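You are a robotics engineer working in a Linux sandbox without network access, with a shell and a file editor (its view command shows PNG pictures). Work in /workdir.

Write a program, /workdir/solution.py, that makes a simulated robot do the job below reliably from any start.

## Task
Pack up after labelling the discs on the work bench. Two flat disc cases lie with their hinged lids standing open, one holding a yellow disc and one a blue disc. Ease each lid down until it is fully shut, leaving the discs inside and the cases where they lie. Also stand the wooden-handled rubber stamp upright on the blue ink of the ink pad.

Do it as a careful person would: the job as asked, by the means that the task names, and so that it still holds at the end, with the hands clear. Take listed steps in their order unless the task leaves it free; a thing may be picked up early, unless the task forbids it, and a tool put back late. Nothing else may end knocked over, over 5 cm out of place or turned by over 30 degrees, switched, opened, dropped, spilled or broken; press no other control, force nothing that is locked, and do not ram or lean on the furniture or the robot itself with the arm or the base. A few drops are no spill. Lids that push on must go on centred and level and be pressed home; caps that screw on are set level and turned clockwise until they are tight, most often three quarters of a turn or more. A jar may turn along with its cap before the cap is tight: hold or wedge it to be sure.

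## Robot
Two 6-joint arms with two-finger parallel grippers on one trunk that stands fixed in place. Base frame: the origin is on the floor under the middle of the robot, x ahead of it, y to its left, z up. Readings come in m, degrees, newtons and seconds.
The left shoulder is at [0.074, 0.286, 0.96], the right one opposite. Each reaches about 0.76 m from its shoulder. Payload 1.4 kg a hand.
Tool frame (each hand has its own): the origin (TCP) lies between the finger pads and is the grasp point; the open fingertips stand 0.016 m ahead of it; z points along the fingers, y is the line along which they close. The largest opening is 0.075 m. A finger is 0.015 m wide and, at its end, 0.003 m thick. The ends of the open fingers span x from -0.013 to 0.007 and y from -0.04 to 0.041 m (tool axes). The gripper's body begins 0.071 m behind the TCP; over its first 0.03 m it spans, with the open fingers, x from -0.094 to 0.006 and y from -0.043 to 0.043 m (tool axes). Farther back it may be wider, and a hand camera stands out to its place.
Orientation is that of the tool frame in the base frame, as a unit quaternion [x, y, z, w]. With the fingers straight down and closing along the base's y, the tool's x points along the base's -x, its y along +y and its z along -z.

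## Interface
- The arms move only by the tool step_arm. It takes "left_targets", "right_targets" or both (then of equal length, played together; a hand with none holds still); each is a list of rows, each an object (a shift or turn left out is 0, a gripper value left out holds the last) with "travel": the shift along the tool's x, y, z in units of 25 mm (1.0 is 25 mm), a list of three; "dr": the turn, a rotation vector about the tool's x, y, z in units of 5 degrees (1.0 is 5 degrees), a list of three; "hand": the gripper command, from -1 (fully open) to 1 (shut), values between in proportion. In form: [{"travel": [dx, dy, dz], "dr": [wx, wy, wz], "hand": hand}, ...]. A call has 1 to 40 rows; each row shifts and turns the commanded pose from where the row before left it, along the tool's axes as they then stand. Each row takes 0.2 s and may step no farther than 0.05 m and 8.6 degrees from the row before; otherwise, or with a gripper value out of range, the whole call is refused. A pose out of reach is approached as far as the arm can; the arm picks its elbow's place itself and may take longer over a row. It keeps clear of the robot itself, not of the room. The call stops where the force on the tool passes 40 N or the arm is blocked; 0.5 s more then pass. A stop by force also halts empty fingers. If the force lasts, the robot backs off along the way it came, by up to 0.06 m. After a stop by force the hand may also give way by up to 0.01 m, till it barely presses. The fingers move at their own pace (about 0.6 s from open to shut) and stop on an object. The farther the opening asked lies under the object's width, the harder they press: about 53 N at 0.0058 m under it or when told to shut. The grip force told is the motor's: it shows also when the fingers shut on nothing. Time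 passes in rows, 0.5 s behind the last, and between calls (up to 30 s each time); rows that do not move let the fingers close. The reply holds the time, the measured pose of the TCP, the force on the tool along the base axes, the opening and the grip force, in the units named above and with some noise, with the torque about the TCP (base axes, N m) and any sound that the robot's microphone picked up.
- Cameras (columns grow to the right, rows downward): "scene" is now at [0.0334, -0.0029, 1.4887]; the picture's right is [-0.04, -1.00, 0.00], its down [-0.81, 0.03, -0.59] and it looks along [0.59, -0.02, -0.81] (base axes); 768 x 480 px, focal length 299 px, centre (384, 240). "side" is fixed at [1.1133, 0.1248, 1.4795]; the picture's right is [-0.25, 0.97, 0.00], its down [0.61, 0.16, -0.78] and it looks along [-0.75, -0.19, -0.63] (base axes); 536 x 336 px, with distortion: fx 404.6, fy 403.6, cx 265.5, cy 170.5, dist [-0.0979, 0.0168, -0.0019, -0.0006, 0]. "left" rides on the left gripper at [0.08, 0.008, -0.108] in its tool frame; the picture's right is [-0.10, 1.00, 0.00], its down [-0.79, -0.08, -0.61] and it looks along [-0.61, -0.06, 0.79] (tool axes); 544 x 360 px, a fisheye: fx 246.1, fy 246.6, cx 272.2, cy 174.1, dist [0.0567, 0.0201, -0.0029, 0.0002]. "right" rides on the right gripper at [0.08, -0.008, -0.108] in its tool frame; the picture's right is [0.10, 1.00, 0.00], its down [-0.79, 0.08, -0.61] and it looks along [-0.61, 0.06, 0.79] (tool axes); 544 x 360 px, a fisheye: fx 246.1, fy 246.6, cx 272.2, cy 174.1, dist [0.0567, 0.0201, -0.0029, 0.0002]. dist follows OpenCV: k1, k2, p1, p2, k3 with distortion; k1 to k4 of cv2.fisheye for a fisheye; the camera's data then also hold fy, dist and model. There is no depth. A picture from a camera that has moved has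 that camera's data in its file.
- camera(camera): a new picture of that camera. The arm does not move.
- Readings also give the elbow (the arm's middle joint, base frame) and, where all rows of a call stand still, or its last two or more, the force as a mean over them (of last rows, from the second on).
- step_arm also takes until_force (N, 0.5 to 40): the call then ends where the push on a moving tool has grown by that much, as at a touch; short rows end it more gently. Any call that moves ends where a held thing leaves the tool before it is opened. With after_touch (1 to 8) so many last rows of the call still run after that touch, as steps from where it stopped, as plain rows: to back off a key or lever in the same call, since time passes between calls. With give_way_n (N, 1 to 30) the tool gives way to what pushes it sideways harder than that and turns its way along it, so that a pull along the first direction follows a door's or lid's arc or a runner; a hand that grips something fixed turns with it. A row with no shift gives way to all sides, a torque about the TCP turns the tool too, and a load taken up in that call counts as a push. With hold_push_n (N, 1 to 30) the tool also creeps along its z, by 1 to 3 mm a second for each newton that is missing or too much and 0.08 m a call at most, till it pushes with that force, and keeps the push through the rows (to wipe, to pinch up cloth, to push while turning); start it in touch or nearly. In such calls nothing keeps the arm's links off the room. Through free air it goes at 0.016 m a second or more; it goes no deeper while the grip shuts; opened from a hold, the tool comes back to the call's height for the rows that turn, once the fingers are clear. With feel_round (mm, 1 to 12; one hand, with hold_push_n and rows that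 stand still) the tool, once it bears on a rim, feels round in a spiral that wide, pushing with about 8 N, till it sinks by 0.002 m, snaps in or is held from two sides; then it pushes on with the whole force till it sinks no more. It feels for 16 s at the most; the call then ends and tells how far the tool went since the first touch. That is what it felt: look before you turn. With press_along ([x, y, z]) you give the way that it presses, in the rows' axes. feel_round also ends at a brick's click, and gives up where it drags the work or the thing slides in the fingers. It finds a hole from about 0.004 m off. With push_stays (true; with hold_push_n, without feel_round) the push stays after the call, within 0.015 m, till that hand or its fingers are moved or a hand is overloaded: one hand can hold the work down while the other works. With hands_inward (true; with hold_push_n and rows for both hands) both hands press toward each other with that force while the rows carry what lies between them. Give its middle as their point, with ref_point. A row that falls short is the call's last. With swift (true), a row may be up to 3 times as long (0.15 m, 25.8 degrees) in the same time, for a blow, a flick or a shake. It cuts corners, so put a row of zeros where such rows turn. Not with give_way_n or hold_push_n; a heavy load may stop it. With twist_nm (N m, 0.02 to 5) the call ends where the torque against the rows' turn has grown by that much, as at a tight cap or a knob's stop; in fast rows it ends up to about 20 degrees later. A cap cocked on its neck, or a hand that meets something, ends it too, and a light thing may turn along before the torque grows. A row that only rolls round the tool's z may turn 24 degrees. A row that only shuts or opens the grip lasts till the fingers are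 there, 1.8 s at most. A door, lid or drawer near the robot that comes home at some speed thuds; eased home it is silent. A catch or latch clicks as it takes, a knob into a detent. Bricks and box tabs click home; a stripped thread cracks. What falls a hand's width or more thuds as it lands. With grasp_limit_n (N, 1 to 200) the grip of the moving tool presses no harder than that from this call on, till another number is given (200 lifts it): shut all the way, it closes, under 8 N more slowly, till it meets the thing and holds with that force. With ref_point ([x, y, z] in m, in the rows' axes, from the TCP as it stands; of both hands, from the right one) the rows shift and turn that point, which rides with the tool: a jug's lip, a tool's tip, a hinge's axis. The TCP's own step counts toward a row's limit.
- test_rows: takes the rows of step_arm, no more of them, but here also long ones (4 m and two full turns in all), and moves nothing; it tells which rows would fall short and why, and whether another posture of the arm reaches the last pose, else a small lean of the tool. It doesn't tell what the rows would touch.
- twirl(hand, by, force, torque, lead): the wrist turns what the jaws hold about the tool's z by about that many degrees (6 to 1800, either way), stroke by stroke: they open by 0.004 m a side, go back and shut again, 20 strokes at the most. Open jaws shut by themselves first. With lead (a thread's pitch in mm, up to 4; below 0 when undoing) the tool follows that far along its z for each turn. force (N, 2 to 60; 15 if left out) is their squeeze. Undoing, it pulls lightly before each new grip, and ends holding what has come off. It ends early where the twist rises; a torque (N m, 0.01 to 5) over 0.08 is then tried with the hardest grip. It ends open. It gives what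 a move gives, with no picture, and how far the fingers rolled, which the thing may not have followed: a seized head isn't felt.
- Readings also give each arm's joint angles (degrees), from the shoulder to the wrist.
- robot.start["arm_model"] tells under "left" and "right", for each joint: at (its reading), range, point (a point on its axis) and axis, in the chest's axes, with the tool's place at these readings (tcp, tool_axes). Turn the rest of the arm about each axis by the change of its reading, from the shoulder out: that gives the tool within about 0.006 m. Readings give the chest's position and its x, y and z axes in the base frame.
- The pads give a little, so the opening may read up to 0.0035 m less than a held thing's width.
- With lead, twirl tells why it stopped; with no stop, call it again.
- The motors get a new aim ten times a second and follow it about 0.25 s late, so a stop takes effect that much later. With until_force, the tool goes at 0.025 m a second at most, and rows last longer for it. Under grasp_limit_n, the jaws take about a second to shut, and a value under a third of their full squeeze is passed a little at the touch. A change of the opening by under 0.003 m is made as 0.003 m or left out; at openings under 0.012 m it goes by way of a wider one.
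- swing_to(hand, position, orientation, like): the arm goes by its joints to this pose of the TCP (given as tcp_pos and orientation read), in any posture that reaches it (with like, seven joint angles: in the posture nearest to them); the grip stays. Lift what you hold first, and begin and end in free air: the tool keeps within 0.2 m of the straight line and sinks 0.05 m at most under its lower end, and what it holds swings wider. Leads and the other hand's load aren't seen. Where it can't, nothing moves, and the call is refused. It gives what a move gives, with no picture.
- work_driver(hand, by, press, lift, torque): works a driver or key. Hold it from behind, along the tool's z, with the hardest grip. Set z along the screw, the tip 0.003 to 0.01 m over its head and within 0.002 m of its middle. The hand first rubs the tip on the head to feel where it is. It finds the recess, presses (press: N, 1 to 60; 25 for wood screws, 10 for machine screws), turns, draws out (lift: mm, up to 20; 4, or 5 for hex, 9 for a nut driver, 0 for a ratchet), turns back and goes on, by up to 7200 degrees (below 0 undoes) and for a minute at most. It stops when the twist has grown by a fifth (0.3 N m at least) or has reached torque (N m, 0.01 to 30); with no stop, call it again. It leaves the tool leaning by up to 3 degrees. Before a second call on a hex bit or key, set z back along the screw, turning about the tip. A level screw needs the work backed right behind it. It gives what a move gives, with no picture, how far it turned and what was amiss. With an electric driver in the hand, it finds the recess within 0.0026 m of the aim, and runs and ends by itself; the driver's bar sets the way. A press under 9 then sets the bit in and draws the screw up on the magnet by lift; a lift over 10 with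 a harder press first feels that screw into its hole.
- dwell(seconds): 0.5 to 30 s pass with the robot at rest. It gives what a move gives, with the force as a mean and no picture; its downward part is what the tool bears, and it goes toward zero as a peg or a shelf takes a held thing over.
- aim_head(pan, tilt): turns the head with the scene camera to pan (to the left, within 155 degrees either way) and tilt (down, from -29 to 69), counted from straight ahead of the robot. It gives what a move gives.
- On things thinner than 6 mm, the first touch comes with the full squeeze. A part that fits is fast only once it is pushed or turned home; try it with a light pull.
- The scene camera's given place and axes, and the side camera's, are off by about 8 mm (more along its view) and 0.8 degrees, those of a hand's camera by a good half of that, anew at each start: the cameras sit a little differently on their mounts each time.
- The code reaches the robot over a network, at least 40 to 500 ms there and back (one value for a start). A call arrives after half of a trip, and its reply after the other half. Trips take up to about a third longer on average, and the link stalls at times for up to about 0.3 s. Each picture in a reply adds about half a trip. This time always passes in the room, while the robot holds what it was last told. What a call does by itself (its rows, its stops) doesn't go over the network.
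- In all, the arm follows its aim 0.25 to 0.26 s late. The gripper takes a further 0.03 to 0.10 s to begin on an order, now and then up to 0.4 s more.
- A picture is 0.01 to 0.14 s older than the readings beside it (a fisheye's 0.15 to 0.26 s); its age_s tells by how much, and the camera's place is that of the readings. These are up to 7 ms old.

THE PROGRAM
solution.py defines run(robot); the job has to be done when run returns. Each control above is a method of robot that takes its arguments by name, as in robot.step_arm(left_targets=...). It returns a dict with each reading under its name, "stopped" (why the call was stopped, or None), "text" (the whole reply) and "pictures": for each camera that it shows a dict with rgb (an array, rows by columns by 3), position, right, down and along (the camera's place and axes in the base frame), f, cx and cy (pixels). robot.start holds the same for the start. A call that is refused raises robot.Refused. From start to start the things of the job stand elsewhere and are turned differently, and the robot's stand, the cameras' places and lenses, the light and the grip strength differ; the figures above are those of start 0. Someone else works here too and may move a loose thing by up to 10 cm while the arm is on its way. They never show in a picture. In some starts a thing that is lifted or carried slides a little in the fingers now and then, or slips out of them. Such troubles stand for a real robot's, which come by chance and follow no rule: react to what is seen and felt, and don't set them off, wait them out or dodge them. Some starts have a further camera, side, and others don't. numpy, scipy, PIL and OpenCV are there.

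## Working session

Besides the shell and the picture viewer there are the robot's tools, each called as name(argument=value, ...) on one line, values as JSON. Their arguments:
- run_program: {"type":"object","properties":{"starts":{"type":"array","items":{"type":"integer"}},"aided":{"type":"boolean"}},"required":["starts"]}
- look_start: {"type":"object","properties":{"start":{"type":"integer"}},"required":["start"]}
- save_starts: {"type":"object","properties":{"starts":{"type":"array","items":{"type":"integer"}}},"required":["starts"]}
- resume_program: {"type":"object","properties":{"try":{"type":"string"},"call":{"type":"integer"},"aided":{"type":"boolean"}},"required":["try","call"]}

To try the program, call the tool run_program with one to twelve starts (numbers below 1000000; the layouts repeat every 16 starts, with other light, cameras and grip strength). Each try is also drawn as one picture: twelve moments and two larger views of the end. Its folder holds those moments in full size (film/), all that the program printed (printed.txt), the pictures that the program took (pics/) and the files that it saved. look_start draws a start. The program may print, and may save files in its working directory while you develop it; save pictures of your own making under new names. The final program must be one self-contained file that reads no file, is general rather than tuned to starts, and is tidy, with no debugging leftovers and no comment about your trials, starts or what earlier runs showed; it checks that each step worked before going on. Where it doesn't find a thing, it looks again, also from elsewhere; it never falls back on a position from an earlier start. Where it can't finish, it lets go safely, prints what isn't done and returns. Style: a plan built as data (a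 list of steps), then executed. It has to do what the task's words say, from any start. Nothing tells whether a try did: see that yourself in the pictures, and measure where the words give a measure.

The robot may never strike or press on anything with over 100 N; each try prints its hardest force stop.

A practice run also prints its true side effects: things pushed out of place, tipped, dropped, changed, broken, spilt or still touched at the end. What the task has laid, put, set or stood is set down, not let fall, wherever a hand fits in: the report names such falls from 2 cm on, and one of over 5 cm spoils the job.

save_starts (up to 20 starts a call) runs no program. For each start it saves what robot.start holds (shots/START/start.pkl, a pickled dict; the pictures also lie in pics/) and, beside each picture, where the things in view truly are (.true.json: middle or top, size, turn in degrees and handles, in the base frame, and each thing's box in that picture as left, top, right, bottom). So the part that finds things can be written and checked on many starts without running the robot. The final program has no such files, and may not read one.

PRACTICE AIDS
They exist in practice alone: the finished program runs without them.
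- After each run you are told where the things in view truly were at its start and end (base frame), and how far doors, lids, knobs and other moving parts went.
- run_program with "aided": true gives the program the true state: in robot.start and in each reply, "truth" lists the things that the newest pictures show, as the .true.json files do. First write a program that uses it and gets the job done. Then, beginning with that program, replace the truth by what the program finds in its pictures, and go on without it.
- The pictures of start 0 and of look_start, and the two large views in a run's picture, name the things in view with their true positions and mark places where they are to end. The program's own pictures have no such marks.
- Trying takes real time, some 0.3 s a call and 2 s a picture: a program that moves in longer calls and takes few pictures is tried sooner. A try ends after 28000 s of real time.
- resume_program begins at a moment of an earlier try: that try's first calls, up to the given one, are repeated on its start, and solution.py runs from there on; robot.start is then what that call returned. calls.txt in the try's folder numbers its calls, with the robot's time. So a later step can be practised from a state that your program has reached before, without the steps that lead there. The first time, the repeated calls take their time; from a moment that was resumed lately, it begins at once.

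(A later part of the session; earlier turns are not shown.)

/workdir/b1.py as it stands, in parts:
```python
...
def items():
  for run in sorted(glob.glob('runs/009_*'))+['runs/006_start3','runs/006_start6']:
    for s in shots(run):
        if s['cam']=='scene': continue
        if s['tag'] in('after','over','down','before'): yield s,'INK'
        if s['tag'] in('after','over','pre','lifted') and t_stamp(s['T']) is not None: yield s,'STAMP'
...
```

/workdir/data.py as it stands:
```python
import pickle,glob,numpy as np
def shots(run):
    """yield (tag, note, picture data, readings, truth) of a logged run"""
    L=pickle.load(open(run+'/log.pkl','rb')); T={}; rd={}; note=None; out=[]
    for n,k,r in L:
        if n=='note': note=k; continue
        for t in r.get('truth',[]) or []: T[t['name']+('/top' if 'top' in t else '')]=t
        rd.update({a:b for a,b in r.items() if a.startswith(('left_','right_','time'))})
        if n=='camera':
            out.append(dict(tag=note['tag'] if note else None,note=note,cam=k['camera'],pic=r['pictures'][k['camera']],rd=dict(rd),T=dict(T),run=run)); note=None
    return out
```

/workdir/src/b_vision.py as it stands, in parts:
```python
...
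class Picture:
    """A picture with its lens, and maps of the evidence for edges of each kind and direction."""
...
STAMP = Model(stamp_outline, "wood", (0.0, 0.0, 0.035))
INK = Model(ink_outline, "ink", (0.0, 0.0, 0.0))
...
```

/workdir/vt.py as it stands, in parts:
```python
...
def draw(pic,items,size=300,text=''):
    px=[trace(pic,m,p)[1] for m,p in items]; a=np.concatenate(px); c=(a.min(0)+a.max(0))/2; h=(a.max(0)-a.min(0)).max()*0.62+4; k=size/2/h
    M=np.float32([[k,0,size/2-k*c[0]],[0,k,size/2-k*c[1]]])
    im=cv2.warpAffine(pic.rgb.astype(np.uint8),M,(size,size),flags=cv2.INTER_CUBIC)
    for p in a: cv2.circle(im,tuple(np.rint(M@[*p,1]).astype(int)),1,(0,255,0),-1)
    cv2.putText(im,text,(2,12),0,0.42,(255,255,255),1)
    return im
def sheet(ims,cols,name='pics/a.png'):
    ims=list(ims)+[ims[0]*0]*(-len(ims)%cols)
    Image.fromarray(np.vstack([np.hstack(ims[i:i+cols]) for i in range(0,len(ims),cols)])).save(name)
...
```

```bash
cd /workdir && cat > vlog.py <<'E'
from vt import *
def fits(run):
    L=pickle.load(open(f'runs/{run}/log.pkl','rb')); pic=None; out=[]; rd={}
    for i,(n,k,r) in enumerate(L):
        if n=='note': out.append((i,pic,k,dict(rd),cam))
        else:
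            rd.update({a:b for a,b in r.items() if a!='pictures'})
            if n=='camera': pic=r['pictures'][k['camera']]; cam=k['camera']
    return out
if __name__=='__main__':
    ims=[]
    sel=[int(a) for a in sys.argv[2:]]
    for i,pic,k,rd,cam in fits(sys.argv[1]):
        if sel and not sel[0]<=i<=sel[1]: continue
        ims.append(draw(Picture(pic),[(STAMP if k['model']=='wood' else INK,k['pose'])],300,f"{i} {k['score']:.2f}"))
    sheet(ims,5)
E
python3 vlog.py 013_start2 28 125
```

```text
(no output)
```

View /workdir/pics/a.png

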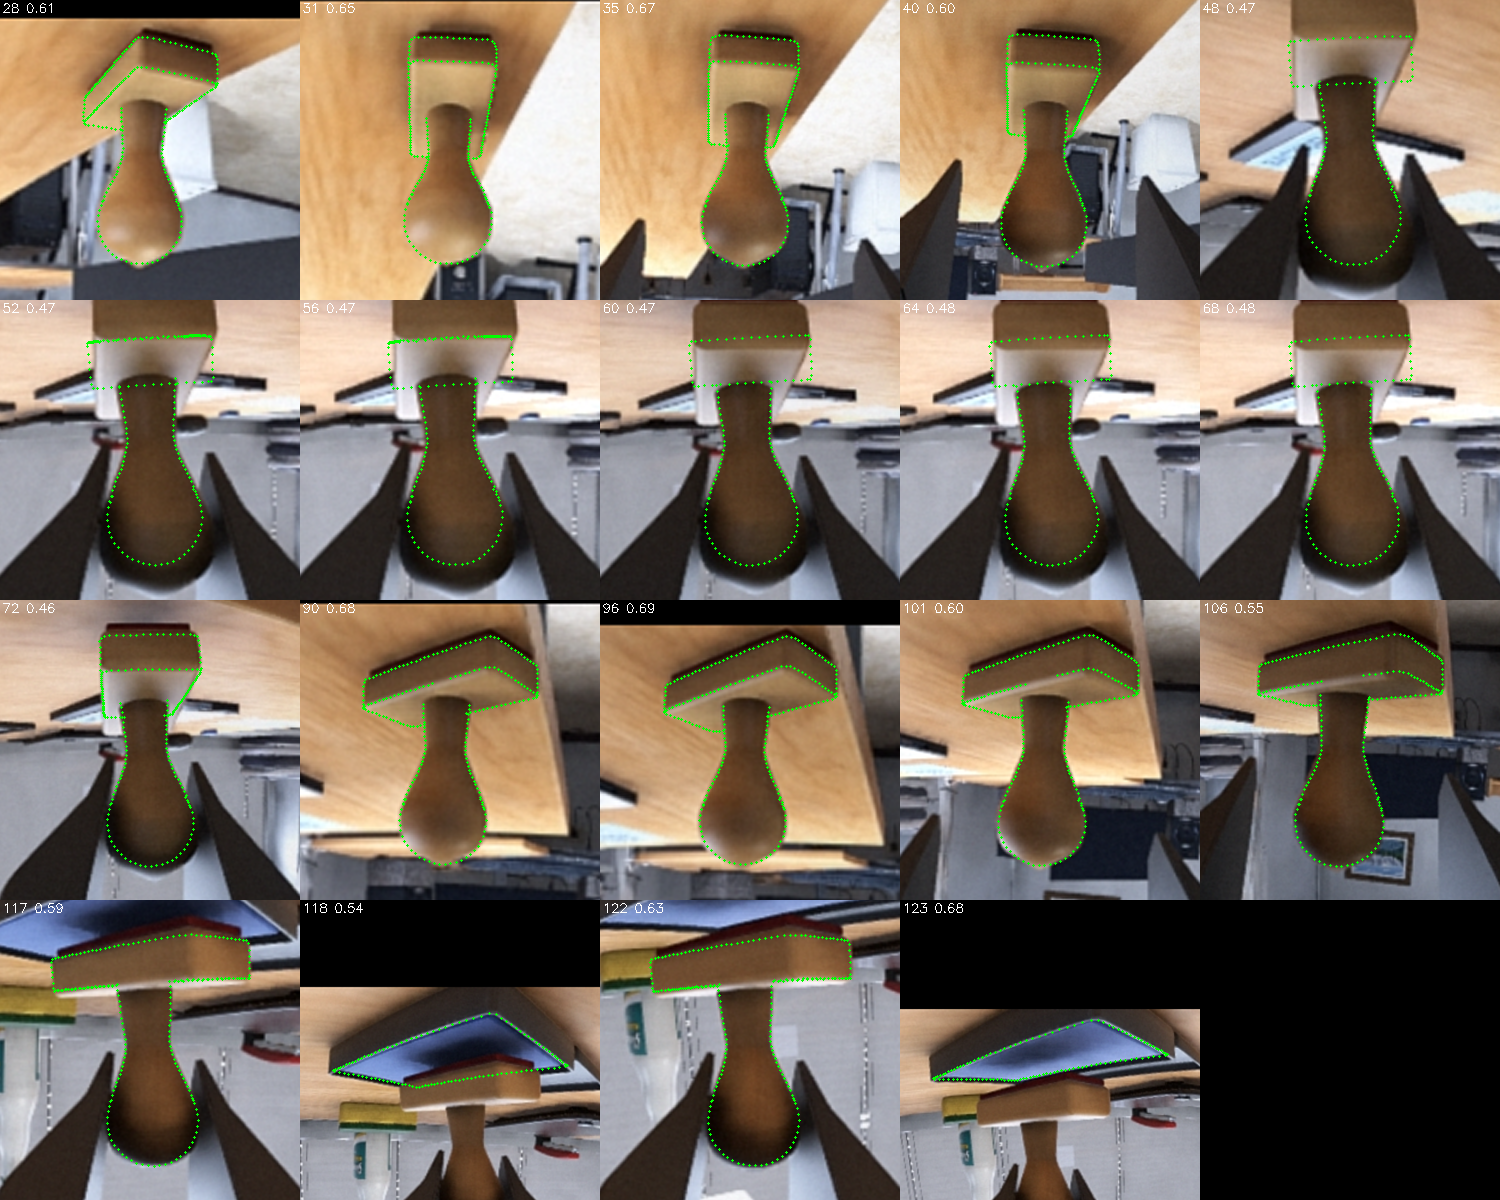

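run_program(starts=[23,24,25,26,27,28,29,30,31], aided=true)

```text
start 23: the program ran to its end; ended at 138 s after 74 calls; force stops 0; side effects: none; picture: runs/014_start23/film.png
truly, at the start (base frame, m): mix disc case lid middle [0.5, -0.247, 0.833], turned to 100.0 degrees (shut 0.0, open 170.0); backup disc case lid middle [0.5, 0.103, 0.833], turned to 100.0 degrees (shut 0.0, open 170.0); rubber stamp middle [0.465, -0.004, 0.799], turned -107.0 degrees; ink pad top [0.652, 0.031, 0.774], turned -93.0 degrees; backup disc case middle [0.5, 0.172, 0.764], turned -180.0 degrees; backup disc middle [0.5, 0.18, 0.765], turned -180.0 degrees; mix disc case middle [0.5, -0.178, 0.764], turned -180.0 degrees; mix disc middle [0.5, -0.17, 0.765], turned -180.0 degrees
truly, at the end (base frame, m): mix disc case lid middle [0.5, -0.172, 0.77], turned to -0.0 degrees (shut 0.0, open 170.0); backup disc case lid middle [0.5, 0.178, 0.77], turned to -0.0 degrees (shut 0.0, open 170.0); rubber stamp middle [0.651, 0.026, 0.813], turned -93.0 degrees; ink pad top [0.654, 0.03, 0.774], turned -92.0 degrees; track sheet middle [0.58, 0.44, 0.76], turned -86.0 degrees
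truly, parts that move: mix disc case lid turns from 0 (shut) to 170 (open) degrees: 100 at the start, -0 to 100 on the way, -0 at the end; backup disc case lid turns from 0 (shut) to 170 (open) degrees: 100 at the start, -0 to 100 on the way, -0 at the end; desk fan vanes turns from 0 (shut) to 180 (open) degrees: -0 at the start, -0 to -0 on the way, -0 at the end; desk fan speed dial turns from 0 (shut) to 120 (open) degrees: 0 at the start, 0 to 0 on the way, 0 at the end; kitchen scale tare button slides from 0 (shut) to 2 (open) mm: -0 at the start, -0 to -0 on the way, -0 at the end; spray bottle trigger turns from 0 (shut) to 20 (open) degrees: -0 at the start, -0 to -0 on the way, -0 at the end
Both cases are shut and the stamp stands on the ink.

start 24: the program ran to its end; ended at 133 s after 63 calls; force stops 0; side effects: none; picture: runs/014_start24/film.png
truly, at the start (base frame, m): mix disc case lid middle [0.5, -0.297, 0.833], turned to 100.0 degrees (shut 0.0, open 170.0); backup disc case lid middle [0.5, 0.053, 0.833], turned to 100.0 degrees (shut 0.0, open 170.0); rubber stamp middle [0.399, -0.096, 0.799], turned 81.0 degrees; ink pad top [0.521, -0.056, 0.774], turned -82.0 degrees; backup disc case middle [0.5, 0.122, 0.764], turned -180.0 degrees; backup disc middle [0.5, 0.13, 0.765], turned -180.0 degrees; ink pad middle [0.557, -0.051, 0.768], turned -82.0 degrees; mix disc case middle [0.5, -0.228, 0.764], turned -180.0 degrees; mix disc middle [0.5, -0.22, 0.765], turned -180.0 degrees
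truly, at the end (base frame, m): mix disc case lid middle [0.5, -0.222, 0.77], turned to -0.0 degrees (shut 0.0, open 170.0); backup disc case lid middle [0.5, 0.129, 0.77], turned to -0.0 degrees (shut 0.0, open 170.0); rubber stamp middle [0.525, -0.059, 0.813], turned 98.0 degrees; ink pad top [0.523, -0.057, 0.774], turned -82.0 degrees; mix disc case middle [0.5, -0.228, 0.764], turned -180.0 degrees; track sheet middle [0.58, 0.39, 0.76], turned -86.0 degrees; mix disc middle [0.5, -0.22, 0.765], turned -180.0 degrees
truly, parts that move: mix disc case lid turns from 0 (shut) to 170 (open) degrees: 100 at the start, -0 to 100 on the way, -0 at the end; backup disc case lid turns from 0 (shut) to 170 (open) degrees: 100 at the start, -0 to 100 on the way, -0 at the end; desk fan vanes turns from 0 (shut) to 180 (open) degrees: -0 at the start, -0 to -0 on the way, -0 at the end; desk fan speed dial turns from 0 (shut) to 120 (open) degrees: 0 at the start, 0 to 0 on the way, 0 at the end; kitchen scale tare button slides from 0 (shut) to 2 (open) mm: -0 at the start, -0 to -0 on the way, -0 at the end
Both cases are shut and the stamp stands on the ink.

start 25: the program ran to its end; ended at 212 s after 62 calls; force stops 0; side effects: stamp tipped; picture: runs/014_start25/film.png
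truly, at the start (base frame, m): mix disc case lid middle [0.5, -0.297, 0.833], turned to 100.0 degrees (shut 0.0, open 170.0); backup disc case lid middle [0.5, 0.053, 0.833], turned to 100.0 degrees (shut 0.0, open 170.0); rubber stamp middle [0.394, 0.007, 0.799], turned 120.0 degrees; ink pad top [0.683, -0.052, 0.774], turned 73.0 degrees; backup disc case middle [0.5, 0.122, 0.764], turned -180.0 degrees; backup disc middle [0.5, 0.13, 0.765], turned -180.0 degrees; mix disc case middle [0.5, -0.228, 0.764], turned -180.0 degrees; mix disc middle [0.5, -0.22, 0.765], turned -180.0 degrees
truly, at the end (base frame, m): mix disc case lid middle [0.5, -0.222, 0.77], turned to -0.0 degrees (shut 0.0, open 170.0); backup disc case lid middle [0.5, 0.129, 0.77], turned to -0.0 degrees (shut 0.0, open 170.0); rubber stamp middle [0.472, 0.017, 0.776], turned 103.0 degrees; ink pad top [0.683, -0.052, 0.774], turned 73.0 degrees; track sheet middle [0.58, 0.39, 0.76], turned -86.0 degrees; mix disc case middle [0.5, -0.228, 0.764], turned -180.0 degrees; mix disc middle [0.5, -0.22, 0.765], turned -180.0 degrees
truly, parts that move: mix disc case lid turns from 0 (shut) to 170 (open) degrees: 100 at the start, -0 to 100 on the way, -0 at the end; backup disc case lid turns from 0 (shut) to 170 (open) degrees: 100 at the start, -0 to 100 on the way, -0 at the end; desk fan vanes turns from 0 (shut) to 180 (open) degrees: -0 at the start, -0 to -0 on the way, -0 at the end; desk fan speed dial turns from 0 (shut) to 120 (open) degrees: 0 at the start, 0 to 0 on the way, 0 at the end; kitchen scale tare button slides from 0 (shut) to 2 (open) mm: -0 at the start, -0 to -0 on the way, -0 at the end
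Setback: the right arm was stopped: stopped in row 6 (right hand): the held thing left the tool; the commanded pose is now the measured one
Setback: no hand can take the stamp to the ink
Setback: no hand can take the stamp to the ink
Setback: no hand can take the stamp to the ink
Setback: no hand can take the stamp to the ink
Setback: no hand can take the stamp to the ink
Setback: no hand can take the stamp to the ink
Not done: stand the stamp on the ink

start 26: the program ran to its end; ended at 123 s after 62 calls; force stops 0; side effects: none; picture: runs/014_start26/film.png
truly, at the start (base frame, m): mix disc case lid middle [0.5, -0.297, 0.833], turned to 100.0 degrees (shut 0.0, open 170.0); backup disc case lid middle [0.5, 0.053, 0.833], turned to 100.0 degrees (shut 0.0, open 170.0); rubber stamp middle [0.342, 0.072, 0.799], turned 8.0 degrees; ink pad top [0.542, -0.025, 0.774], turned -141.0 degrees; backup disc middle [0.5, 0.13, 0.765], turned -180.0 degrees; backup disc case middle [0.5, 0.122, 0.764], turned -180.0 degrees; ink pad middle [0.565, -0.053, 0.768], turned -141.0 degrees; mix disc case middle [0.5, -0.228, 0.764], turned -180.0 degrees; mix disc middle [0.5, -0.22, 0.765], turned -180.0 degrees; track sheet middle [0.58, 0.39, 0.76], turned -86.0 degrees
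truly, at the end (base frame, m): mix disc case lid middle [0.5, -0.221, 0.77], turned to -0.0 degrees (shut 0.0, open 170.0); backup disc case lid middle [0.5, 0.128, 0.77], turned to -0.0 degrees (shut 0.0, open 170.0); rubber stamp middle [0.547, -0.029, 0.813], turned 41.0 degrees; ink pad top [0.543, -0.027, 0.774], turned -140.0 degrees; mix disc case middle [0.5, -0.228, 0.764], turned -180.0 degrees; mix disc middle [0.5, -0.22, 0.765], turned -180.0 degrees; track sheet middle [0.58, 0.39, 0.76], turned -86.0 degrees
truly, parts that move: mix disc case lid turns from 0 (shut) to 170 (open) degrees: 100 at the start, -0 to 100 on the way, -0 at the end; backup disc case lid turns from 0 (shut) to 170 (open) degrees: 100 at the start, -0 to 100 on the way, -0 at the end; desk fan vanes turns from 0 (shut) to 180 (open) degrees: -0 at the start, -0 to -0 on the way, -0 at the end; desk fan speed dial turns from 0 (shut) to 120 (open) degrees: 0 at the start, 0 to 0 on the way, 0 at the end; kitchen scale tare button slides from 0 (shut) to 2 (open) mm: -0 at the start, -0 to -0 on the way, -0 at the end
Both cases are shut and the stamp stands on the ink.

start 27: the program ran to its end; ended at 319 s after 147 calls; force stops 0; side effects: none; picture: runs/014_start27/film.png
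truly, at the start (base frame, m): mix disc case lid middle [0.5, -0.247, 0.833], turned to 100.0 degrees (shut 0.0, open 170.0); backup disc case lid middle [0.5, 0.103, 0.833], turned to 100.0 degrees (shut 0.0, open 170.0); rubber stamp middle [0.284, -0.008, 0.799], turned -99.0 degrees; ink pad top [0.66, -0.081, 0.774], turned -48.0 degrees; backup disc case middle [0.5, 0.172, 0.764], turned -180.0 degrees; backup disc middle [0.5, 0.18, 0.765], turned -180.0 degrees; mix disc middle [0.5, -0.17, 0.765], turned -180.0 degrees; mix disc case middle [0.5, -0.178, 0.764], turned -180.0 degrees
truly, at the end (base frame, m): mix disc case lid middle [0.5, -0.172, 0.77], turned to -0.0 degrees (shut 0.0, open 170.0); backup disc case lid middle [0.5, 0.178, 0.77], turned to -0.0 degrees (shut 0.0, open 170.0); rubber stamp middle [0.663, -0.081, 0.813], turned 132.0 degrees; ink pad top [0.663, -0.08, 0.774], turned -48.0 degrees; track sheet middle [0.58, 0.44, 0.76], turned -86.0 degrees; mix disc case middle [0.5, -0.178, 0.764], turned -180.0 degrees
truly, parts that move: mix disc case lid turns from 0 (shut) to 170 (open) degrees: 100 at the start, -0 to 100 on the way, -0 at the end; backup disc case lid turns from 0 (shut) to 170 (open) degrees: 100 at the start, -0 to 100 on the way, -0 at the end; desk fan vanes turns from 0 (shut) to 180 (open) degrees: -0 at the start, -0 to -0 on the way, -0 at the end; desk fan speed dial turns from 0 (shut) to 120 (open) degrees: 0 at the start, 0 to 0 on the way, 0 at the end; kitchen scale tare button slides from 0 (shut) to 2 (open) mm: -0 at the start, -0 to -0 on the way, -0 at the end; spray bottle trigger turns from 0 (shut) to 20 (open) degrees: -0 at the start, -0 to -0 on the way, -0 at the end
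Setback: the right arm was stopped: stopped in row 5 (right hand): the held thing left the tool; the commanded pose is now the measured one
Setback: the right arm was stopped: stopped in row 5 (right hand): the held thing left the tool; the commanded pose is now the measured one
Setback: the right arm was stopped: stopped in row 2 (right hand): the held thing left the tool; the commanded pose is now the measured one
Both cases are shut and the stamp stands on the ink.

start 28: the program ran to its end; ended at 130 s after 67 calls; force stops 0; side effects: none; picture: runs/014_start28/film.png
truly, at the start (base frame, m): mix disc case lid middle [0.5, -0.247, 0.833], turned to 100.0 degrees (shut 0.0, open 170.0); backup disc case lid middle [0.5, 0.103, 0.833], turned to 100.0 degrees (shut 0.0, open 170.0); rubber stamp middle [0.417, 0.052, 0.799], turned 86.0 degrees; ink pad top [0.687, 0.027, 0.774], turned 31.0 degrees; backup disc middle [0.5, 0.18, 0.765], turned -180.0 degrees; backup disc case middle [0.5, 0.172, 0.764], turned -180.0 degrees; mix disc case middle [0.5, -0.178, 0.764], turned -180.0 degrees; mix disc middle [0.5, -0.17, 0.765], turned -180.0 degrees
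truly, at the end (base frame, m): mix disc case lid middle [0.5, -0.172, 0.77], turned to -0.0 degrees (shut 0.0, open 170.0); backup disc case lid middle [0.5, 0.178, 0.77], turned to -0.0 degrees (shut 0.0, open 170.0); rubber stamp middle [0.687, 0.025, 0.813], turned 26.0 degrees; ink pad top [0.688, 0.026, 0.774], turned 31.0 degrees; track sheet middle [0.58, 0.44, 0.76], turned -86.0 degrees
truly, parts that move: mix disc case lid turns from 0 (shut) to 170 (open) degrees: 100 at the start, -0 to 100 on the way, -0 at the end; backup disc case lid turns from 0 (shut) to 170 (open) degrees: 100 at the start, -0 to 100 on the way, -0 at the end; desk fan vanes turns from 0 (shut) to 180 (open) degrees: -0 at the start, -0 to -0 on the way, -0 at the end; desk fan speed dial turns from 0 (shut) to 120 (open) degrees: 0 at the start, 0 to 0 on the way, 0 at the end; kitchen scale tare button slides from 0 (shut) to 2 (open) mm: -0 at the start, -0 to -0 on the way, -0 at the end; spray bottle trigger turns from 0 (shut) to 20 (open) degrees: -0 at the start, -0 to -0 on the way, -0 at the end
Both cases are shut and the stamp stands on the ink.

start 29: the program ran to its end; ended at 374 s after 246 calls; force stops 0; side effects: none; picture: runs/014_start29/film.png
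truly, at the start (base frame, m): mix disc case lid middle [0.55, -0.297, 0.833], turned to 100.0 degrees (shut 0.0, open 170.0); backup disc case lid middle [0.55, 0.053, 0.833], turned to 100.0 degrees (shut 0.0, open 170.0); rubber stamp middle [0.363, -0.058, 0.799], turned -168.0 degrees; ink pad top [0.637, -0.025, 0.774], turned 106.0 degrees; backup disc case middle [0.55, 0.122, 0.764], turned -180.0 degrees; backup disc middle [0.55, 0.13, 0.765], turned -180.0 degrees; ink pad middle [0.602, -0.035, 0.768], turned 106.0 degrees
truly, at the end (base frame, m): mix disc case lid middle [0.55, -0.221, 0.77], turned to -0.0 degrees (shut 0.0, open 170.0); backup disc case lid middle [0.55, 0.128, 0.77], turned to -0.0 degrees (shut 0.0, open 170.0); rubber stamp middle [0.636, -0.023, 0.813], turned 106.0 degrees; ink pad top [0.625, -0.025, 0.774], turned 97.0 degrees
truly, parts that move: mix disc case lid turns from 0 (shut) to 170 (open) degrees: 100 at the start, -0 to 100 on the way, -0 at the end; backup disc case lid turns from 0 (shut) to 170 (open) degrees: 100 at the start, -0 to 100 on the way, -0 at the end; desk fan vanes turns from 0 (shut) to 180 (open) degrees: -0 at the start, -0 to -0 on the way, -0 at the end; desk fan speed dial turns from 0 (shut) to 120 (open) degrees: 0 at the start, 0 to 0 on the way, 0 at the end; kitchen scale tare button slides from 0 (shut) to 2 (open) mm: -0 at the start, -0 to -0 on the way, -0 at the end; spray bottle trigger turns from 0 (shut) to 20 (open) degrees: -0 at the start, -0 to -0 on the way, -0 at the end
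Setback: the right arm was stopped: it fell short
Both cases are shut and the stamp stands on the ink.

start 30: the program ran to its end; ended at 131 s after 73 calls; force stops 0; side effects: none; picture: runs/014_start30/film.png
truly, at the start (base frame, m): mix disc case lid middle [0.5, -0.297, 0.833], turned to 100.0 degrees (shut 0.0, open 170.0); backup disc case lid middle [0.5, 0.053, 0.833], turned to 100.0 degrees (shut 0.0, open 170.0); rubber stamp middle [0.433, -0.017, 0.799], turned -70.0 degrees; ink pad top [0.571, -0.071, 0.774], turned -87.0 degrees; backup disc case middle [0.5, 0.122, 0.764], turned -180.0 degrees; backup disc middle [0.5, 0.13, 0.765], turned -180.0 degrees; mix disc case middle [0.5, -0.228, 0.764], turned -180.0 degrees; mix disc middle [0.5, -0.22, 0.765], turned -180.0 degrees; ink pad middle [0.607, -0.069, 0.768], turned -87.0 degrees
truly, at the end (base frame, m): mix disc case lid middle [0.5, -0.221, 0.77], turned to -0.0 degrees (shut 0.0, open 170.0); backup disc case lid middle [0.5, 0.128, 0.77], turned to -0.0 degrees (shut 0.0, open 170.0); rubber stamp middle [0.577, -0.069, 0.813], turned -85.0 degrees; ink pad top [0.572, -0.071, 0.774], turned -87.0 degrees; mix disc case middle [0.5, -0.228, 0.764], turned -180.0 degrees; mix disc middle [0.5, -0.22, 0.765], turned -180.0 degrees; track sheet middle [0.58, 0.39, 0.76], turned -86.0 degrees
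truly, parts that move: mix disc case lid turns from 0 (shut) to 170 (open) degrees: 100 at the start, -0 to 100 on the way, -0 at the end; backup disc case lid turns from 0 (shut) to 170 (open) degrees: 100 at the start, -0 to 100 on the way, -0 at the end; desk fan vanes turns from 0 (shut) to 180 (open) degrees: -0 at the start, -0 to -0 on the way, -0 at the end; desk fan speed dial turns from 0 (shut) to 120 (open) degrees: 0 at the start, 0 to 0 on the way, 0 at the end; spray bottle trigger turns from 0 (shut) to 20 (open) degrees: -0 at the start, -0 to -0 on the way, -0 at the end; kitchen scale tare button slides from 0 (shut) to 2 (open) mm: -0 at the start, -0 to -0 on the way, -0 at the end
Both cases are shut and the stamp stands on the ink.

start 31: the program ran to its end; ended at 163 s after 86 calls; force stops 0; side effects: none; picture: runs/014_start31/film.png
truly, at the start (base frame, m): mix disc case lid middle [0.5, -0.297, 0.833], turned to 100.0 degrees (shut 0.0, open 170.0); backup disc case lid middle [0.5, 0.053, 0.833], turned to 100.0 degrees (shut 0.0, open 170.0); rubber stamp middle [0.347, -0.053, 0.799], turned 147.0 degrees; ink pad top [0.627, -0.028, 0.774], turned -129.0 degrees; backup disc case middle [0.5, 0.122, 0.764], turned -180.0 degrees; backup disc middle [0.5, 0.13, 0.765], turned -180.0 degrees; mix disc case middle [0.5, -0.228, 0.764], turned -180.0 degrees; mix disc middle [0.5, -0.22, 0.765], turned -180.0 degrees
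truly, at the end (base frame, m): mix disc case lid middle [0.5, -0.222, 0.77], turned to -0.0 degrees (shut 0.0, open 170.0); backup disc case lid middle [0.5, 0.128, 0.77], turned to -0.0 degrees (shut 0.0, open 170.0); rubber stamp middle [0.625, -0.026, 0.813], turned 49.0 degrees; ink pad top [0.628, -0.028, 0.774], turned -129.0 degrees; mix disc case middle [0.5, -0.228, 0.764], turned -180.0 degrees; track sheet middle [0.58, 0.39, 0.76], turned -86.0 degrees; mix disc middle [0.5, -0.22, 0.765], turned -180.0 degrees
truly, parts that move: mix disc case lid turns from 0 (shut) to 170 (open) degrees: 100 at the start, -0 to 100 on the way, -0 at the end; backup disc case lid turns from 0 (shut) to 170 (open) degrees: 100 at the start, -0 to 100 on the way, -0 at the end; desk fan vanes turns from 0 (shut) to 180 (open) degrees: -0 at the start, -0 to -0 on the way, -0 at the end; desk fan speed dial turns from 0 (shut) to 120 (open) degrees: 0 at the start, 0 to 0 on the way, 0 at the end; kitchen scale tare button slides from 0 (shut) to 2 (open) mm: -0 at the start, -0 to -0 on the way, -0 at the end; spray bottle trigger turns from 0 (shut) to 20 (open) degrees: -0 at the start, -0 to -0 on the way, -0 at the end
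Both cases are shut and the stamp stands on the ink.
```

```bash
cd /workdir && cat > rp.sh <<'E'
#!/bin/sh
grep -v "stamp_matches\|find_ink" runs/$1/rep.txt | sed 's/<<run_path.*> gap/gap/; s/ \[[0-9.]*s\]$//; s/search_near //' | cut -c1-150
E
chmod +x rp.sh; ./rp.sh 014_start25 | head -30; echo; ./rp.sh 014_start27; echo;  ./rp.sh 014_start29
```

```text
    8 #4 find_stamp (396 9 760 h115 l0) 
   34 #11   !! dwell None click
   41 #15 find_stamp (396 10 760 h117 l0) 
   65 #21   !! step_arm None click
   72 #25 find_stamp (396 10 760 h116 l0) 
   72 #25 plan_stamp_move right cost 0.4 tilt 60 -> (686 -49 774 h74 l0) 
   84 #30 0.57 (383 6 757 h121 l5) wood d [-13.4  -3.1  -2.6] TRUE [0.394, 0.007, 0.821] tilt 0
   84 #30 plan_stamp_move right cost 0.4 tilt 60 -> (686 -49 774 h74 l0) 
   89 #35 0.59 (385 3 758 h121 l4) wood d [-1.6  0.9  0.9] TRUE [0.394, 0.007, 0.821] tilt 0
   94 #39 0.60 (384 2 758 h120 l4) wood d [-3.2  2.7  0.4] TRUE [0.394, 0.007, 0.821] tilt 0
   98 #44 0.60 (386 4 757 h122 l5) wood d [-1.7  4.5 -1. ] TRUE [0.394, 0.007, 0.821] tilt 0
  102 #45 take_stamp (388 -0 757 h122 l0) gap 0.0301 kit [-0.6  0.3 -4.1]
  109 #48   !! step_arm stopped in row 6 (right hand): the held thing left the tool; the commanded pose is now the measured one None
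  116 #51 find_stamp_on_ink None 
  116 #52 find_stamp (435 11 775 h104 l90) 
  116 #52 plan_stamp_move SETBACK no hand can take the stamp to the ink
  116 #53 find_stamp_on_ink None 
  116 #54 find_stamp (435 11 775 h103 l90) 
  116 #54 plan_stamp_move SETBACK no hand can take the stamp to the ink
  116 #55 find_stamp_on_ink None 
  116 #56 find_stamp (434 11 775 h104 l90) 
  116 #56 plan_stamp_move SETBACK no hand can take the stamp to the ink
  116 #57 find_stamp_on_ink None 
  116 #58 find_stamp (435 11 775 h104 l90) 
  116 #58 plan_stamp_move SETBACK no hand can take the stamp to the ink
  116 #59 find_stamp_on_ink None 
  116 #60 find_stamp (435 10 775 h104 l90) 
  116 #60 plan_stamp_move SETBACK no hand can take the stamp to the ink
  116 #61 find_stamp_on_ink None 
  116 #62 find_stamp (434 11 775 h104 l90) 

    8 #4 find_stamp (292 -3 760 h80 l0) 
   31 #10   !! step_arm None click
   38 #14 find_stamp (292 -3 760 h82 l0) 
   62 #20   !! step_arm None click
   69 #24 find_stamp (292 -3 760 h81 l0) 
   69 #24 plan_stamp_move right cost 0.7 tilt 60 -> (669 -75 774 h-48 l0) 
   84 #28 0.61 (283 15 757 h83 l4) wood d [-9.4 18.8 -2.6] TRUE [0.284, -0.008, 0.821] tilt 0
   84 #28 plan_stamp_move right cost 0.8 tilt 57 -> (669 -75 774 h-48 l0) 
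   89 #33 0.62 (282 18 758 h83 l4) wood d [3.6 5.2 0.5] TRUE [0.284, -0.008, 0.821] tilt 0
   93 #37 0.58 (281 20 760 h82 l5) wood d [2.1 4.7 2.5] TRUE [0.284, -0.008, 0.821] tilt 0
   96 #41 0.53 (278 23 761 h80 l5) wood d [0.5 6.4 1.5] TRUE [0.284, -0.008, 0.821] tilt 0
  101 #46 0.53 (280 22 763 h80 l5) wood d [4.1 4.  1.5] TRUE [0.284, -0.008, 0.821] tilt 0
  105 #47 take_stamp (277 17 762 h80 l0) gap 0.0281 kit [-3.6 -0.2 -4.1]
  108 #48   !! step_arm stopped in row 5 (right hand): the held thing left the tool; the commanded pose is now the measured one None
  118 #51 find_stamp_on_ink None 
  118 #52 find_stamp (293 -1 760 h81 l0) 
  118 #52 plan_stamp_move right cost 0.7 tilt 60 -> (668 -75 774 h-48 l0) 
  134 #56 0.62 (283 19 757 h83 l4) wood d [-9.5 19.3 -2.6] TRUE [0.285, -0.006, 0.821] tilt 0
  134 #56 plan_stamp_move right cost 0.8 tilt 57 -> (668 -75 774 h-48 l0) 
  136 #59 0.64 (284 21 759 h83 l5) wood d [4.7 3.7 1.6] TRUE [0.285, -0.006, 0.821] tilt 0
  140 #63 0.58 (283 23 760 h81 l5) wood d [2.7 4.9 1.5] TRUE [0.285, -0.006, 0.821] tilt 0
  144 #67 0.53 (281 24 762 h79 l6) wood d [0.8 5.9 2. ] TRUE [0.285, -0.006, 0.821] tilt 0
  146 #70 0.55 (281 25 763 h80 l5) wood d [2.9 5.7 0.8] TRUE [0.285, -0.006, 0.821] tilt 0
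  150 #71 take_stamp (278 20 762 h80 l0) gap 0.0277 kit [-4.5 -0.6 -4.5]
  153 #72   !! step_arm stopped in row 5 (right hand): the held thing left the tool; the commanded pose is now the measured one None
  162 #75 find_stamp_on_ink None 
  162 #76 find_stamp (293 4 760 h80 l0) 
  162 #76 plan_stamp_move right cost 0.5 tilt 57 -> (668 -75 774 h-48 l0) 
  178 #80 0.64 (282 23 757 h82 l4) wood d [-10.8  19.   -2.8] TRUE [0.285, -0.002, 0.821] tilt 0
  178 #80 plan_stamp_move right cost 0.7 tilt 60 -> (668 -75 774 h-48 l0) 
  183 #85 0.62 (284 25 760 h81 l4) wood d [5.8 4.  2.7] TRUE [0.285, -0.002, 0.821] tilt 0
  187 #89 0.55 (282 28 761 h79 l5) wood d [1.8 6.2 1.3] TRUE [0.285, -0.002, 0.821] tilt 0
  191 #93 0.51 (280 31 763 h75 l6) wood d [1.  7.7 2. ] TRUE [0.285, -0.002, 0.821] tilt 0
  195 #94 take_stamp (278 25 762 h75 l0) gap 0.0277 kit [-7.4 -1.  -3.5]
  199 #96   !! step_arm stopped in row 2 (right hand): the held thing left the tool; the commanded pose is now the measured one None
  209 #104 touch_down True [10. 60.] lag [ 0.5  4.5 13.8]
  220 #108 find_stamp_on_ink None 
  220 #109 find_stamp (302 10 760 h83 l0) 
  220 #109 plan_stamp_move right cost 0.7 tilt 60 -> (668 -75 774 h-49 l0) 
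  242 #113 0.61 (292 28 758 h86 l4) wood d [-10.6  18.4  -1.9] TRUE [0.294, 0.004, 0.821] tilt 0
  242 #113 plan_stamp_move right cost 1.1 tilt 57 -> (668 -75 774 h-49 l0) 
  248 #119 0.62 (291 30 758 h86 l4) wood d [3.6 4.  0.1] TRUE [0.294, 0.004, 0.821] tilt 0
  252 #123 0.57 (290 32 760 h85 l5) wood d [1.3 5.2 2.2] TRUE [0.294, 0.004, 0.821] tilt 0
  256 #127 0.53 (288 33 762 h84 l5) wood d [1.9 5.  2. ] TRUE [0.294, 0.004, 0.821] tilt 0
  259 #131 0.55 (289 34 762 h84 l5) wood d [3.9 4.7 0.1] TRUE [0.294, 0.004, 0.821] tilt 0
  263 #132 take_stamp (286 30 762 h84 l0) gap 0.0281 kit [-1.8  0.9 -3.6]
  276 #140 0.49 (654 -61 792 h-48 l4) wood d [ 2.1 -5.7 -0.7] TRUE [0.641, -0.057, 0.846] tilt 3
  276 #140 look gap 0.0281 kit [-1.8 -0.5 -2. ] pose (654 -61 792 h-48 l4)
  276 #141 0.47 (658 -75 792 h135 l1) ink d [  6.3 -19.4  16. ]
  281 #145 0.50 (659 -76 795 h-45 l1) wood d [-1.3  0.3  1.2] TRUE [0.647, -0.078, 0.848] tilt 5
  281 #145 look gap 0.0281 kit [-2.  -0.8 -3.9] pose (659 -76 795 h-45 l1)
  281 #146 0.48 (672 -84 784 h132 l1) ink d [13.4 -8.7 -7.5]
  284 #150 0.48 (668 -81 815 h-48 l2) wood d [-2.   0.1 -1.5] TRUE [0.658, -0.081, 0.869] tilt 2
  284 #150 look gap 0.0281 kit [-1.5 -1.3 -2. ] pose (668 -81 815 h-48 l2)
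  284 #151 0.51 (673 -82 781 h132 l3) ink d [ 1.6  1.1 -2.7]
  288 #155 0.49 (679 -86 796 h-48 l6) wood d [ 3.  -0.2  0.7] TRUE [0.663, -0.085, 0.849] tilt 2
  288 #155 look gap 0.0281 kit [-1.5 -0.7 -2.8] pose (679 -86 796 h-48 l6)
  288 #156 0.50 (673 -81 782 h133 l2) ink d [-0.7  1.4  0.9]
  292 #160 0.49 (673 -83 797 h-48 l3) wood d [ 0.5 -0.   0.1] TRUE [0.66, -0.082, 0.851] tilt 3
  292 #160 look gap 0.0281 kit [-2.1 -0.2 -2.1] pose (673 -83 797 h-48 l3)
  292 #161 0.49 (674 -82 782 h133 l1) ink d [ 0.8 -0.9 -0.5]
  304 #169 touch_down True [ 6. 44.] lag [ 2.1 -1.  12.4]
  315 #173 find_stamp_on_ink (-3 -3 -0 h5 l0) 
  315 #176 find_stamp_on_ink (-3 -4 0 h6 l0) 

    8 #4 find_stamp (361 -64 760 h179 l0) 
   30 #11   !! dwell None click
   37 #15 find_stamp (363 -65 760 h-3 l0) 
   62 #22   !! dwell None click
   69 #26 find_stamp (361 -63 760 h-10 l0) 
   69 #26 plan_stamp_move right cost 0.0 tilt 48 -> (632 -33 774 h-74 l0) 
   81 #30 0.57 (370 -56 758 h14 l3) wood d [ 8.8  6.9 -1.9] TRUE [0.363, -0.058, 0.821] tilt 0
   81 #30 plan_stamp_move right cost 0.0 tilt 48 -> (632 -33 774 h-74 l0) 
   84 #33 0.55 (369 -57 758 h14 l2) wood d [ 1.4 -2.1 -0.4] TRUE [0.363, -0.058, 0.821] tilt 0
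   87 #37 0.58 (367 -54 759 h14 l2) wood d [0.8 2.5 1.6] TRUE [0.363, -0.058, 0.821] tilt 0
   90 #41 0.56 (366 -51 759 h16 l2) wood d [1.2 3.6 0.2] TRUE [0.363, -0.058, 0.821] tilt 0
   94 #42 take_stamp (365 -53 759 h16 l0) gap 0.0300 kit [-6.1 -1.1 -2.8]
  103 #49 0.62 (631 -29 793 h-73 l21) wood d [-5.1 -3.8 -1.3] TRUE [0.639, -0.031, 0.85] tilt 3
  103 #49 look gap 0.0298 kit [-12.5  -1.5  12.3] pose (631 -29 793 h-73 l21)
  103 #50 0.59 (641 -21 777 h107 l3) ink d [4.8 2.1 3.7]
  107 #54 0.62 (641 -21 781 h-76 l8) wood d [ 1.   0.1 -0.1] TRUE [0.634, -0.027, 0.836] tilt 10
  107 #54 look gap 0.0298 kit [-12.7  -1.6  12.9] pose (641 -21 781 h-76 l8)
  107 #55 0.59 (646 -18 780 h107 l3) ink d [5.6 2.8 3.1]
  110 #59 0.64 (642 -22 791 h-73 l3) wood d [-0.6 -0.4  0.2] TRUE [0.627, -0.029, 0.844] tilt 19
  110 #59 look gap 0.0298 kit [-13.   -1.7  12.9] pose (642 -22 791 h-73 l3)
  110 #60 0.79 (649 -18 781 h106 l3) ink d [2.5 0.7 0.5]
  113 #64 0.65 (649 -16 802 h-73 l3) wood d [0.3 0.6 0.1] TRUE [0.633, -0.024, 0.855] tilt 20
  113 #64 look gap 0.0298 kit [-13.2  -1.4  12.9] pose (649 -16 802 h-73 l3)
  113 #65 0.82 (647 -19 780 h106 l3) ink d [-1.6 -1.6 -0.6]
  116 #69 0.64 (651 -16 804 h-72 l3) wood d [ 0.8  0.  -0.1] TRUE [0.634, -0.024, 0.857] tilt 21
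  116 #69 look gap 0.0298 kit [-13.3  -1.5  13.8] pose (651 -16 804 h-72 l3)
  116 #70 0.83 (647 -19 780 h106 l3) ink d [-0.1  0.1 -0.3]
  119 #74 0.65 (648 -18 801 h-75 l3) wood d [ 0.1 -0.3 -0.1] TRUE [0.632, -0.026, 0.855] tilt 21
  119 #74 look gap 0.0298 kit [-13.2  -1.8  13.9] pose (648 -18 801 h-75 l3)
  119 #75 0.83 (647 -19 779 h106 l3) ink d [-0.1  0.1 -0.3]
  129 #83 touch_down True [11.9 49.9] lag [1.5 0.3 7.9]
  139 #87 find_stamp_on_ink (-1 -14 0 h177 l0) 
  139 #88 find_stamp (664 -29 760 h103 l0) 
  139 #88 plan_stamp_move right cost 0.4 tilt 54 -> (637 -30 774 h105 l0) 
  152 #93 0.54 (666 -15 776 h105 l6) wood d [ 1.7 13.5 16.4] TRUE [0.654, -0.02, 0.835] tilt 0
  152 #93 plan_stamp_move right cost 0.4 tilt 54 -> (637 -30 774 h105 l0) 
  156 #97 0.54 (664 -15 777 h105 l2) wood d [5.3 1.3 0.6] TRUE [0.654, -0.02, 0.835] tilt 0
  159 #101 0.53 (662 -18 778 h105 l4) wood d [-1.5 -4.1  1.8] TRUE [0.654, -0.02, 0.835] tilt 0
  163 #106 0.54 (652 -19 780 h98 l7) wood d [-5.7 -2.5  1.6] TRUE [0.654, -0.02, 0.835] tilt 0
  167 #111 0.57 (644 -19 781 h96 l12) wood d [-13.4  -5.1   1.8] TRUE [0.654, -0.02, 0.835] tilt 0
  171 #112 take_stamp (644 -19 781 h96 l12) gap 0.0290 kit [-1.8 -0.6 -5.1]
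  181 #123 0.63 (630 -14 809 h104 l7) wood d [ 1.3  0.2 -1.1] TRUE [0.626, -0.019, 0.865] tilt 11
  181 #123 look gap 0.0290 kit [-3.4 -2.   1.7] pose (630 -14 809 h104 l7)
  181 #124 0.60 (652 -21 779 h105 l3) ink d [ 23.7  -6.8 -15. ]
  184 #128 0.63 (654 -19 815 h103 l1) wood d [-1.2 -1.2 -0.8] TRUE [0.644, -0.024, 0.87] tilt 18
  184 #128 look gap 0.0290 kit [-2.1 -2.6  0.5] pose (654 -19 815 h103 l1)
  184 #129 0.50 (649 -21 778 h104 l3) ink d [-3.8 -0.1 -0.9]
  187 #133 0.64 (652 -20 792 h107 l1) wood d [3.1 1.9 0.5] TRUE [0.64, -0.026, 0.848] tilt 18
  187 #133 look gap 0.0290 kit [-3.6 -1.8  3.4] pose (652 -20 792 h107 l1)
  187 #134 0.82 (649 -21 779 h105 l3) ink d [0.1 0.8 0.9]
  190 #138 0.63 (646 -25 784 h107 l3) wood d [-0.9 -0.2  0.1] TRUE [0.635, -0.033, 0.839] tilt 19
  190 #138 look gap 0.0290 kit [-3.4 -1.6  2.4] pose (646 -25 784 h107 l3)
  190 #139 0.55 (649 -17 780 h105 l3) ink d [-0.1  3.8  1.1]
  193 #143 0.64 (647 -18 788 h107 l3) wood d [1.5 0.8 0.2] TRUE [0.635, -0.025, 0.843] tilt 18
  193 #143 look gap 0.0290 kit [-4.2 -1.5  4.2] pose (647 -18 788 h107 l3)
  193 #144 0.67 (647 -18 780 h106 l2) ink d [-1.7 -1.2  0. ]
  204 #153 touch_down True [-1. 37.] lag [ 0.2 -1.2  5.9]
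  214 #157 find_stamp_on_ink (3 -19 0 h6 l0) 
  214 #158 find_stamp (669 -24 760 h111 l0) 
  214 #158 plan_stamp_move right cost 0.9 tilt 54 -> (639 -31 774 h105 l0) 
  228 #163 0.54 (670 -11 777 h112 l8) wood d [ 1.3 12.7 17.3] TRUE [0.658, -0.015, 0.835] tilt 0
  228 #163 plan_stamp_move right cost 0.9 tilt 54 -> (639 -31 774 h105 l0) 
  233 #169 0.56 (669 -10 776 h112 l2) wood d [ 8.1  2.6 -1.1] TRUE [0.658, -0.015, 0.835] tilt 0
  236 #173 0.52 (666 -12 778 h112 l3) wood d [-3.5 -4.   2.5] TRUE [0.658, -0.015, 0.835] tilt 0
  241 #179 0.64 (652 -17 781 h106 l12) wood d [-11.   -5.7   2.7] TRUE [0.658, -0.015, 0.835] tilt 0
  246 #185 0.64 (649 -15 782 h108 l15) wood d [-2.5  2.1  1.6] TRUE [0.658, -0.015, 0.835] tilt 0
  251 #191 0.50 (657 -12 778 h110 l12) wood d [ 4.1  1.7 -3. ] TRUE [0.658, -0.015, 0.835] tilt 0
  254 #195 0.60 (650 -18 781 h113 l19) wood d [-7.4 -4.3  2.3] TRUE [0.659, -0.015, 0.835] tilt 0
  258 #196 take_stamp (657 -17 779 h113 l12) gap 0.0285 kit [-8.3 -3.4 -6.7]
  274 #210 touch_down True [10. 60.] lag [ 1.7  2.3 20.1]
  285 #214 find_stamp_on_ink (5 -15 -0 h-172 l0) 
  285 #215 find_stamp (645 -25 760 h106 l0) 
  285 #215 plan_stamp_move right cost 0.1 tilt 51 -> (618 -31 774 h98 l0) 
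  298 #220 0.54 (646 -14 776 h107 l4) wood d [ 1.4 11.3 15.7] TRUE [0.635, -0.017, 0.835] tilt 0
  298 #220 plan_stamp_move right cost 0.1 tilt 51 -> (618 -31 774 h98 l0) 
  301 #224 0.57 (647 -13 777 h108 l5) wood d [ 4.7 -0.   1. ] TRUE [0.635, -0.017, 0.835] tilt 0
  307 #230 0.52 (644 -13 777 h108 l4) wood d [2.3 0.1 0.6] TRUE [0.635, -0.017, 0.835] tilt 0
  312 #236 0.49 (634 -15 780 h103 l7) wood d [-5.1 -1.9  3. ] TRUE [0.635, -0.017, 0.835] tilt 0
  317 #242 0.52 (641 -14 779 h107 l3) wood d [ 1.7 -4.9 -0.6] TRUE [0.635, -0.017, 0.835] tilt 0
  320 #246 0.49 (643 -12 779 h109 l7) wood d [5.7 1.3 0.9] TRUE [0.635, -0.017, 0.835] tilt 0
  323 #247 take_stamp (636 -14 779 h109 l0) gap 0.0294 kit [-5.2  0.3 -4.3]
  331 #256 0.56 (603 -24 810 h92 l14) wood d [-1.9 -4.9  1. ] TRUE [0.607, -0.024, 0.865] tilt 2
  331 #256 look gap 0.0294 kit [-11.1  -3.3   3.4] pose (603 -24 810 h92 l14)
  331 #257 0.59 (630 -24 778 h96 l4) ink d [ 21.1  -4.  -14.7]
  335 #261 0.54 (624 -22 799 h99 l5) wood d [-5.4 -0.7 -1.9] TRUE [0.616, -0.023, 0.854] tilt 15
  335 #261 look gap 0.0294 kit [-10.1  -3.4   6. ] pose (624 -22 799 h99 l5)
  335 #262 0.79 (630 -24 780 h96 l4) ink d [ 0.2 -0.5  1.6]
  338 #266 0.54 (643 -23 809 h88 l7) wood d [7.8 2.2 0.5] TRUE [0.621, -0.03, 0.862] tilt 24
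  338 #266 look gap 0.0294 kit [-12.3  -2.   12. ] pose (643 -23 809 h88 l7)
  338 #267 0.65 (628 -22 779 h95 l3) ink d [-2.5  2.5 -0.8]
  341 #271 0.55 (625 -21 788 h95 l3) wood d [-1.6 -0.8 -0.5] TRUE [0.607, -0.028, 0.843] tilt 20
  341 #271 look gap 0.0294 kit [-11.6  -2.4  11.4] pose (625 -21 788 h95 l3)
  341 #272 0.58 (630 -24 780 h94 l3) ink d [ 2.2 -2.2  1.6]
  344 #276 0.55 (622 -28 783 h96 l2) wood d [-0.6 -0.   0.7] TRUE [0.606, -0.034, 0.837] tilt 18
  344 #276 look gap 0.0294 kit [-11.9  -2.8  10.4] pose (622 -28 783 h96 l2)
  344 #277 0.51 (626 -25 782 h96 l2) ink d [-4.3 -0.4  1.3]
  347 #281 0.54 (628 -25 799 h95 l3) wood d [1.1 0.4 0.2] TRUE [0.61, -0.032, 0.853] tilt 19
  347 #281 look gap 0.0294 kit [-12.4  -2.3  11. ] pose (628 -25 799 h95 l3)
  347 #282 0.80 (631 -24 780 h96 l3) ink d [ 4.8  0.5 -1.3]
  362 #295 touch_down True [ 9.3 47.3] lag [-2.6  5.5 12.8]
  371 #299 find_stamp_on_ink (0 -14 0 h7 l0) 
  371 #302 find_stamp_on_ink (0 -14 -0 h8 l0) 
```

```bash
cd /workdir && python3 - <<'E'
from vlog import *
ims=[]
for run,sel in (('014_start27',(46,70,93,131,140)),('014_start29',(41,49,54,64,106,111,179,195,246,256))):
    for i,pic,k,rd,cam in fits(run):
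        if i in sel: ims.append(draw(Picture(pic),[(STAMP,k['pose'])],300,f"{run[-2:]} {i} {k['score']:.2f}"))
sheet(ims,5)
L=pickle.load(open('runs/014_start27/log.pkl','rb'))
for n,k,r in L[44:47]:
    if n=='camera': print(r.keys()); print(r['truth']); print({a:b for a,b in r['pictures'][k['camera']].items() if a!='rgb'})
E
```

```text
dict_keys(['stopped', 'text', 'taken', 'truth', 'pictures'])
[{'name': 'mix disc case lid', 'centre': [0.5, -0.172, 0.77], 'handles': [[0.5, -0.11, 0.77]], 'moves': 'turns', 'axis': [1.0, 0.0, 0.0], 'pivot': [0.5, -0.236, 0.77], 'now': -0.0, 'shut_open': [0.0, 170.0]}, {'name': 'backup disc case lid', 'centre': [0.5, 0.178, 0.77], 'handles': [[0.5, 0.24, 0.77]], 'moves': 'turns', 'axis': [1.0, 0.0, 0.0], 'pivot': [0.5, 0.114, 0.77], 'now': -0.0, 'shut_open': [0.0, 170.0]}, {'name': 'rubber stamp', 'centre': [0.284, -0.008, 0.799], 'size': [0.062, 0.032, 0.078], 'yaw': -99.0, 'tilt': 0, 'foot_top_z': [0.76, 0.838], 'handles': [[0.284, -0.008, 0.821]]}, {'name': 'ink pad', 'top': [0.66, -0.081, 0.774], 'size': [0.096, 0.058], 'yaw': -48.0}, {'name': 'backup disc case', 'centre': [0.5, 0.172, 0.764], 'size': [0.125, 0.142, 0.008], 'yaw': -180.0, 'tilt': 0, 'foot_top_z': [0.76, 0.768]}, {'name': 'backup disc', 'centre': [0.5, 0.18, 0.765], 'size': [0.12, 0.12, 0.001], 'yaw': -180.0, 'tilt': 0, 'foot_top_z': [0.764, 0.765]}, {'name': 'mix disc', 'centre': [0.5, -0.17, 0.765], 'size': [0.12, 0.12, 0.001], 'yaw': -180.0, 'tilt': 0, 'foot_top_z': [0.764, 0.765]}, {'name': 'mix disc case', 'centre': [0.5, -0.178, 0.764], 'size': [0.125, 0.142, 0.008], 'yaw': -180.0, 'tilt': 0, 'foot_top_z': [0.76, 0.768]}, {'name': 'ink pad', 'centre': [0.687, -0.057, 0.768], 'size': [0.11, 0.144, 0.016], 'yaw': -48.0, 'tilt': 0, 'foot_top_z': [0.76, 0.776]}, {'name':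 'track sheet', 'centre': [0.58, 0.44, 0.76], 'size': [0.148, 0.105, 0.0], 'yaw': -86.0, 'tilt': 0, 'foot_top_z': [0.76, 0.76]}]
{'position': array([ 0.3, -0.1,  0.8]), 'right': array([-0.9, -0.5, -0.1]), 'down': array([-0. , -0.1,  1. ]), 'along': array([-0.5,  0.9,  0.1]), 'f': 246.1, 'cx': 272.2, 'cy': 174.1, 'fy': 246.6, 'dist': array([ 0.1,  0. , -0. ,  0. ]), 'model': 'fisheye', 'age_s': 0.245}
```

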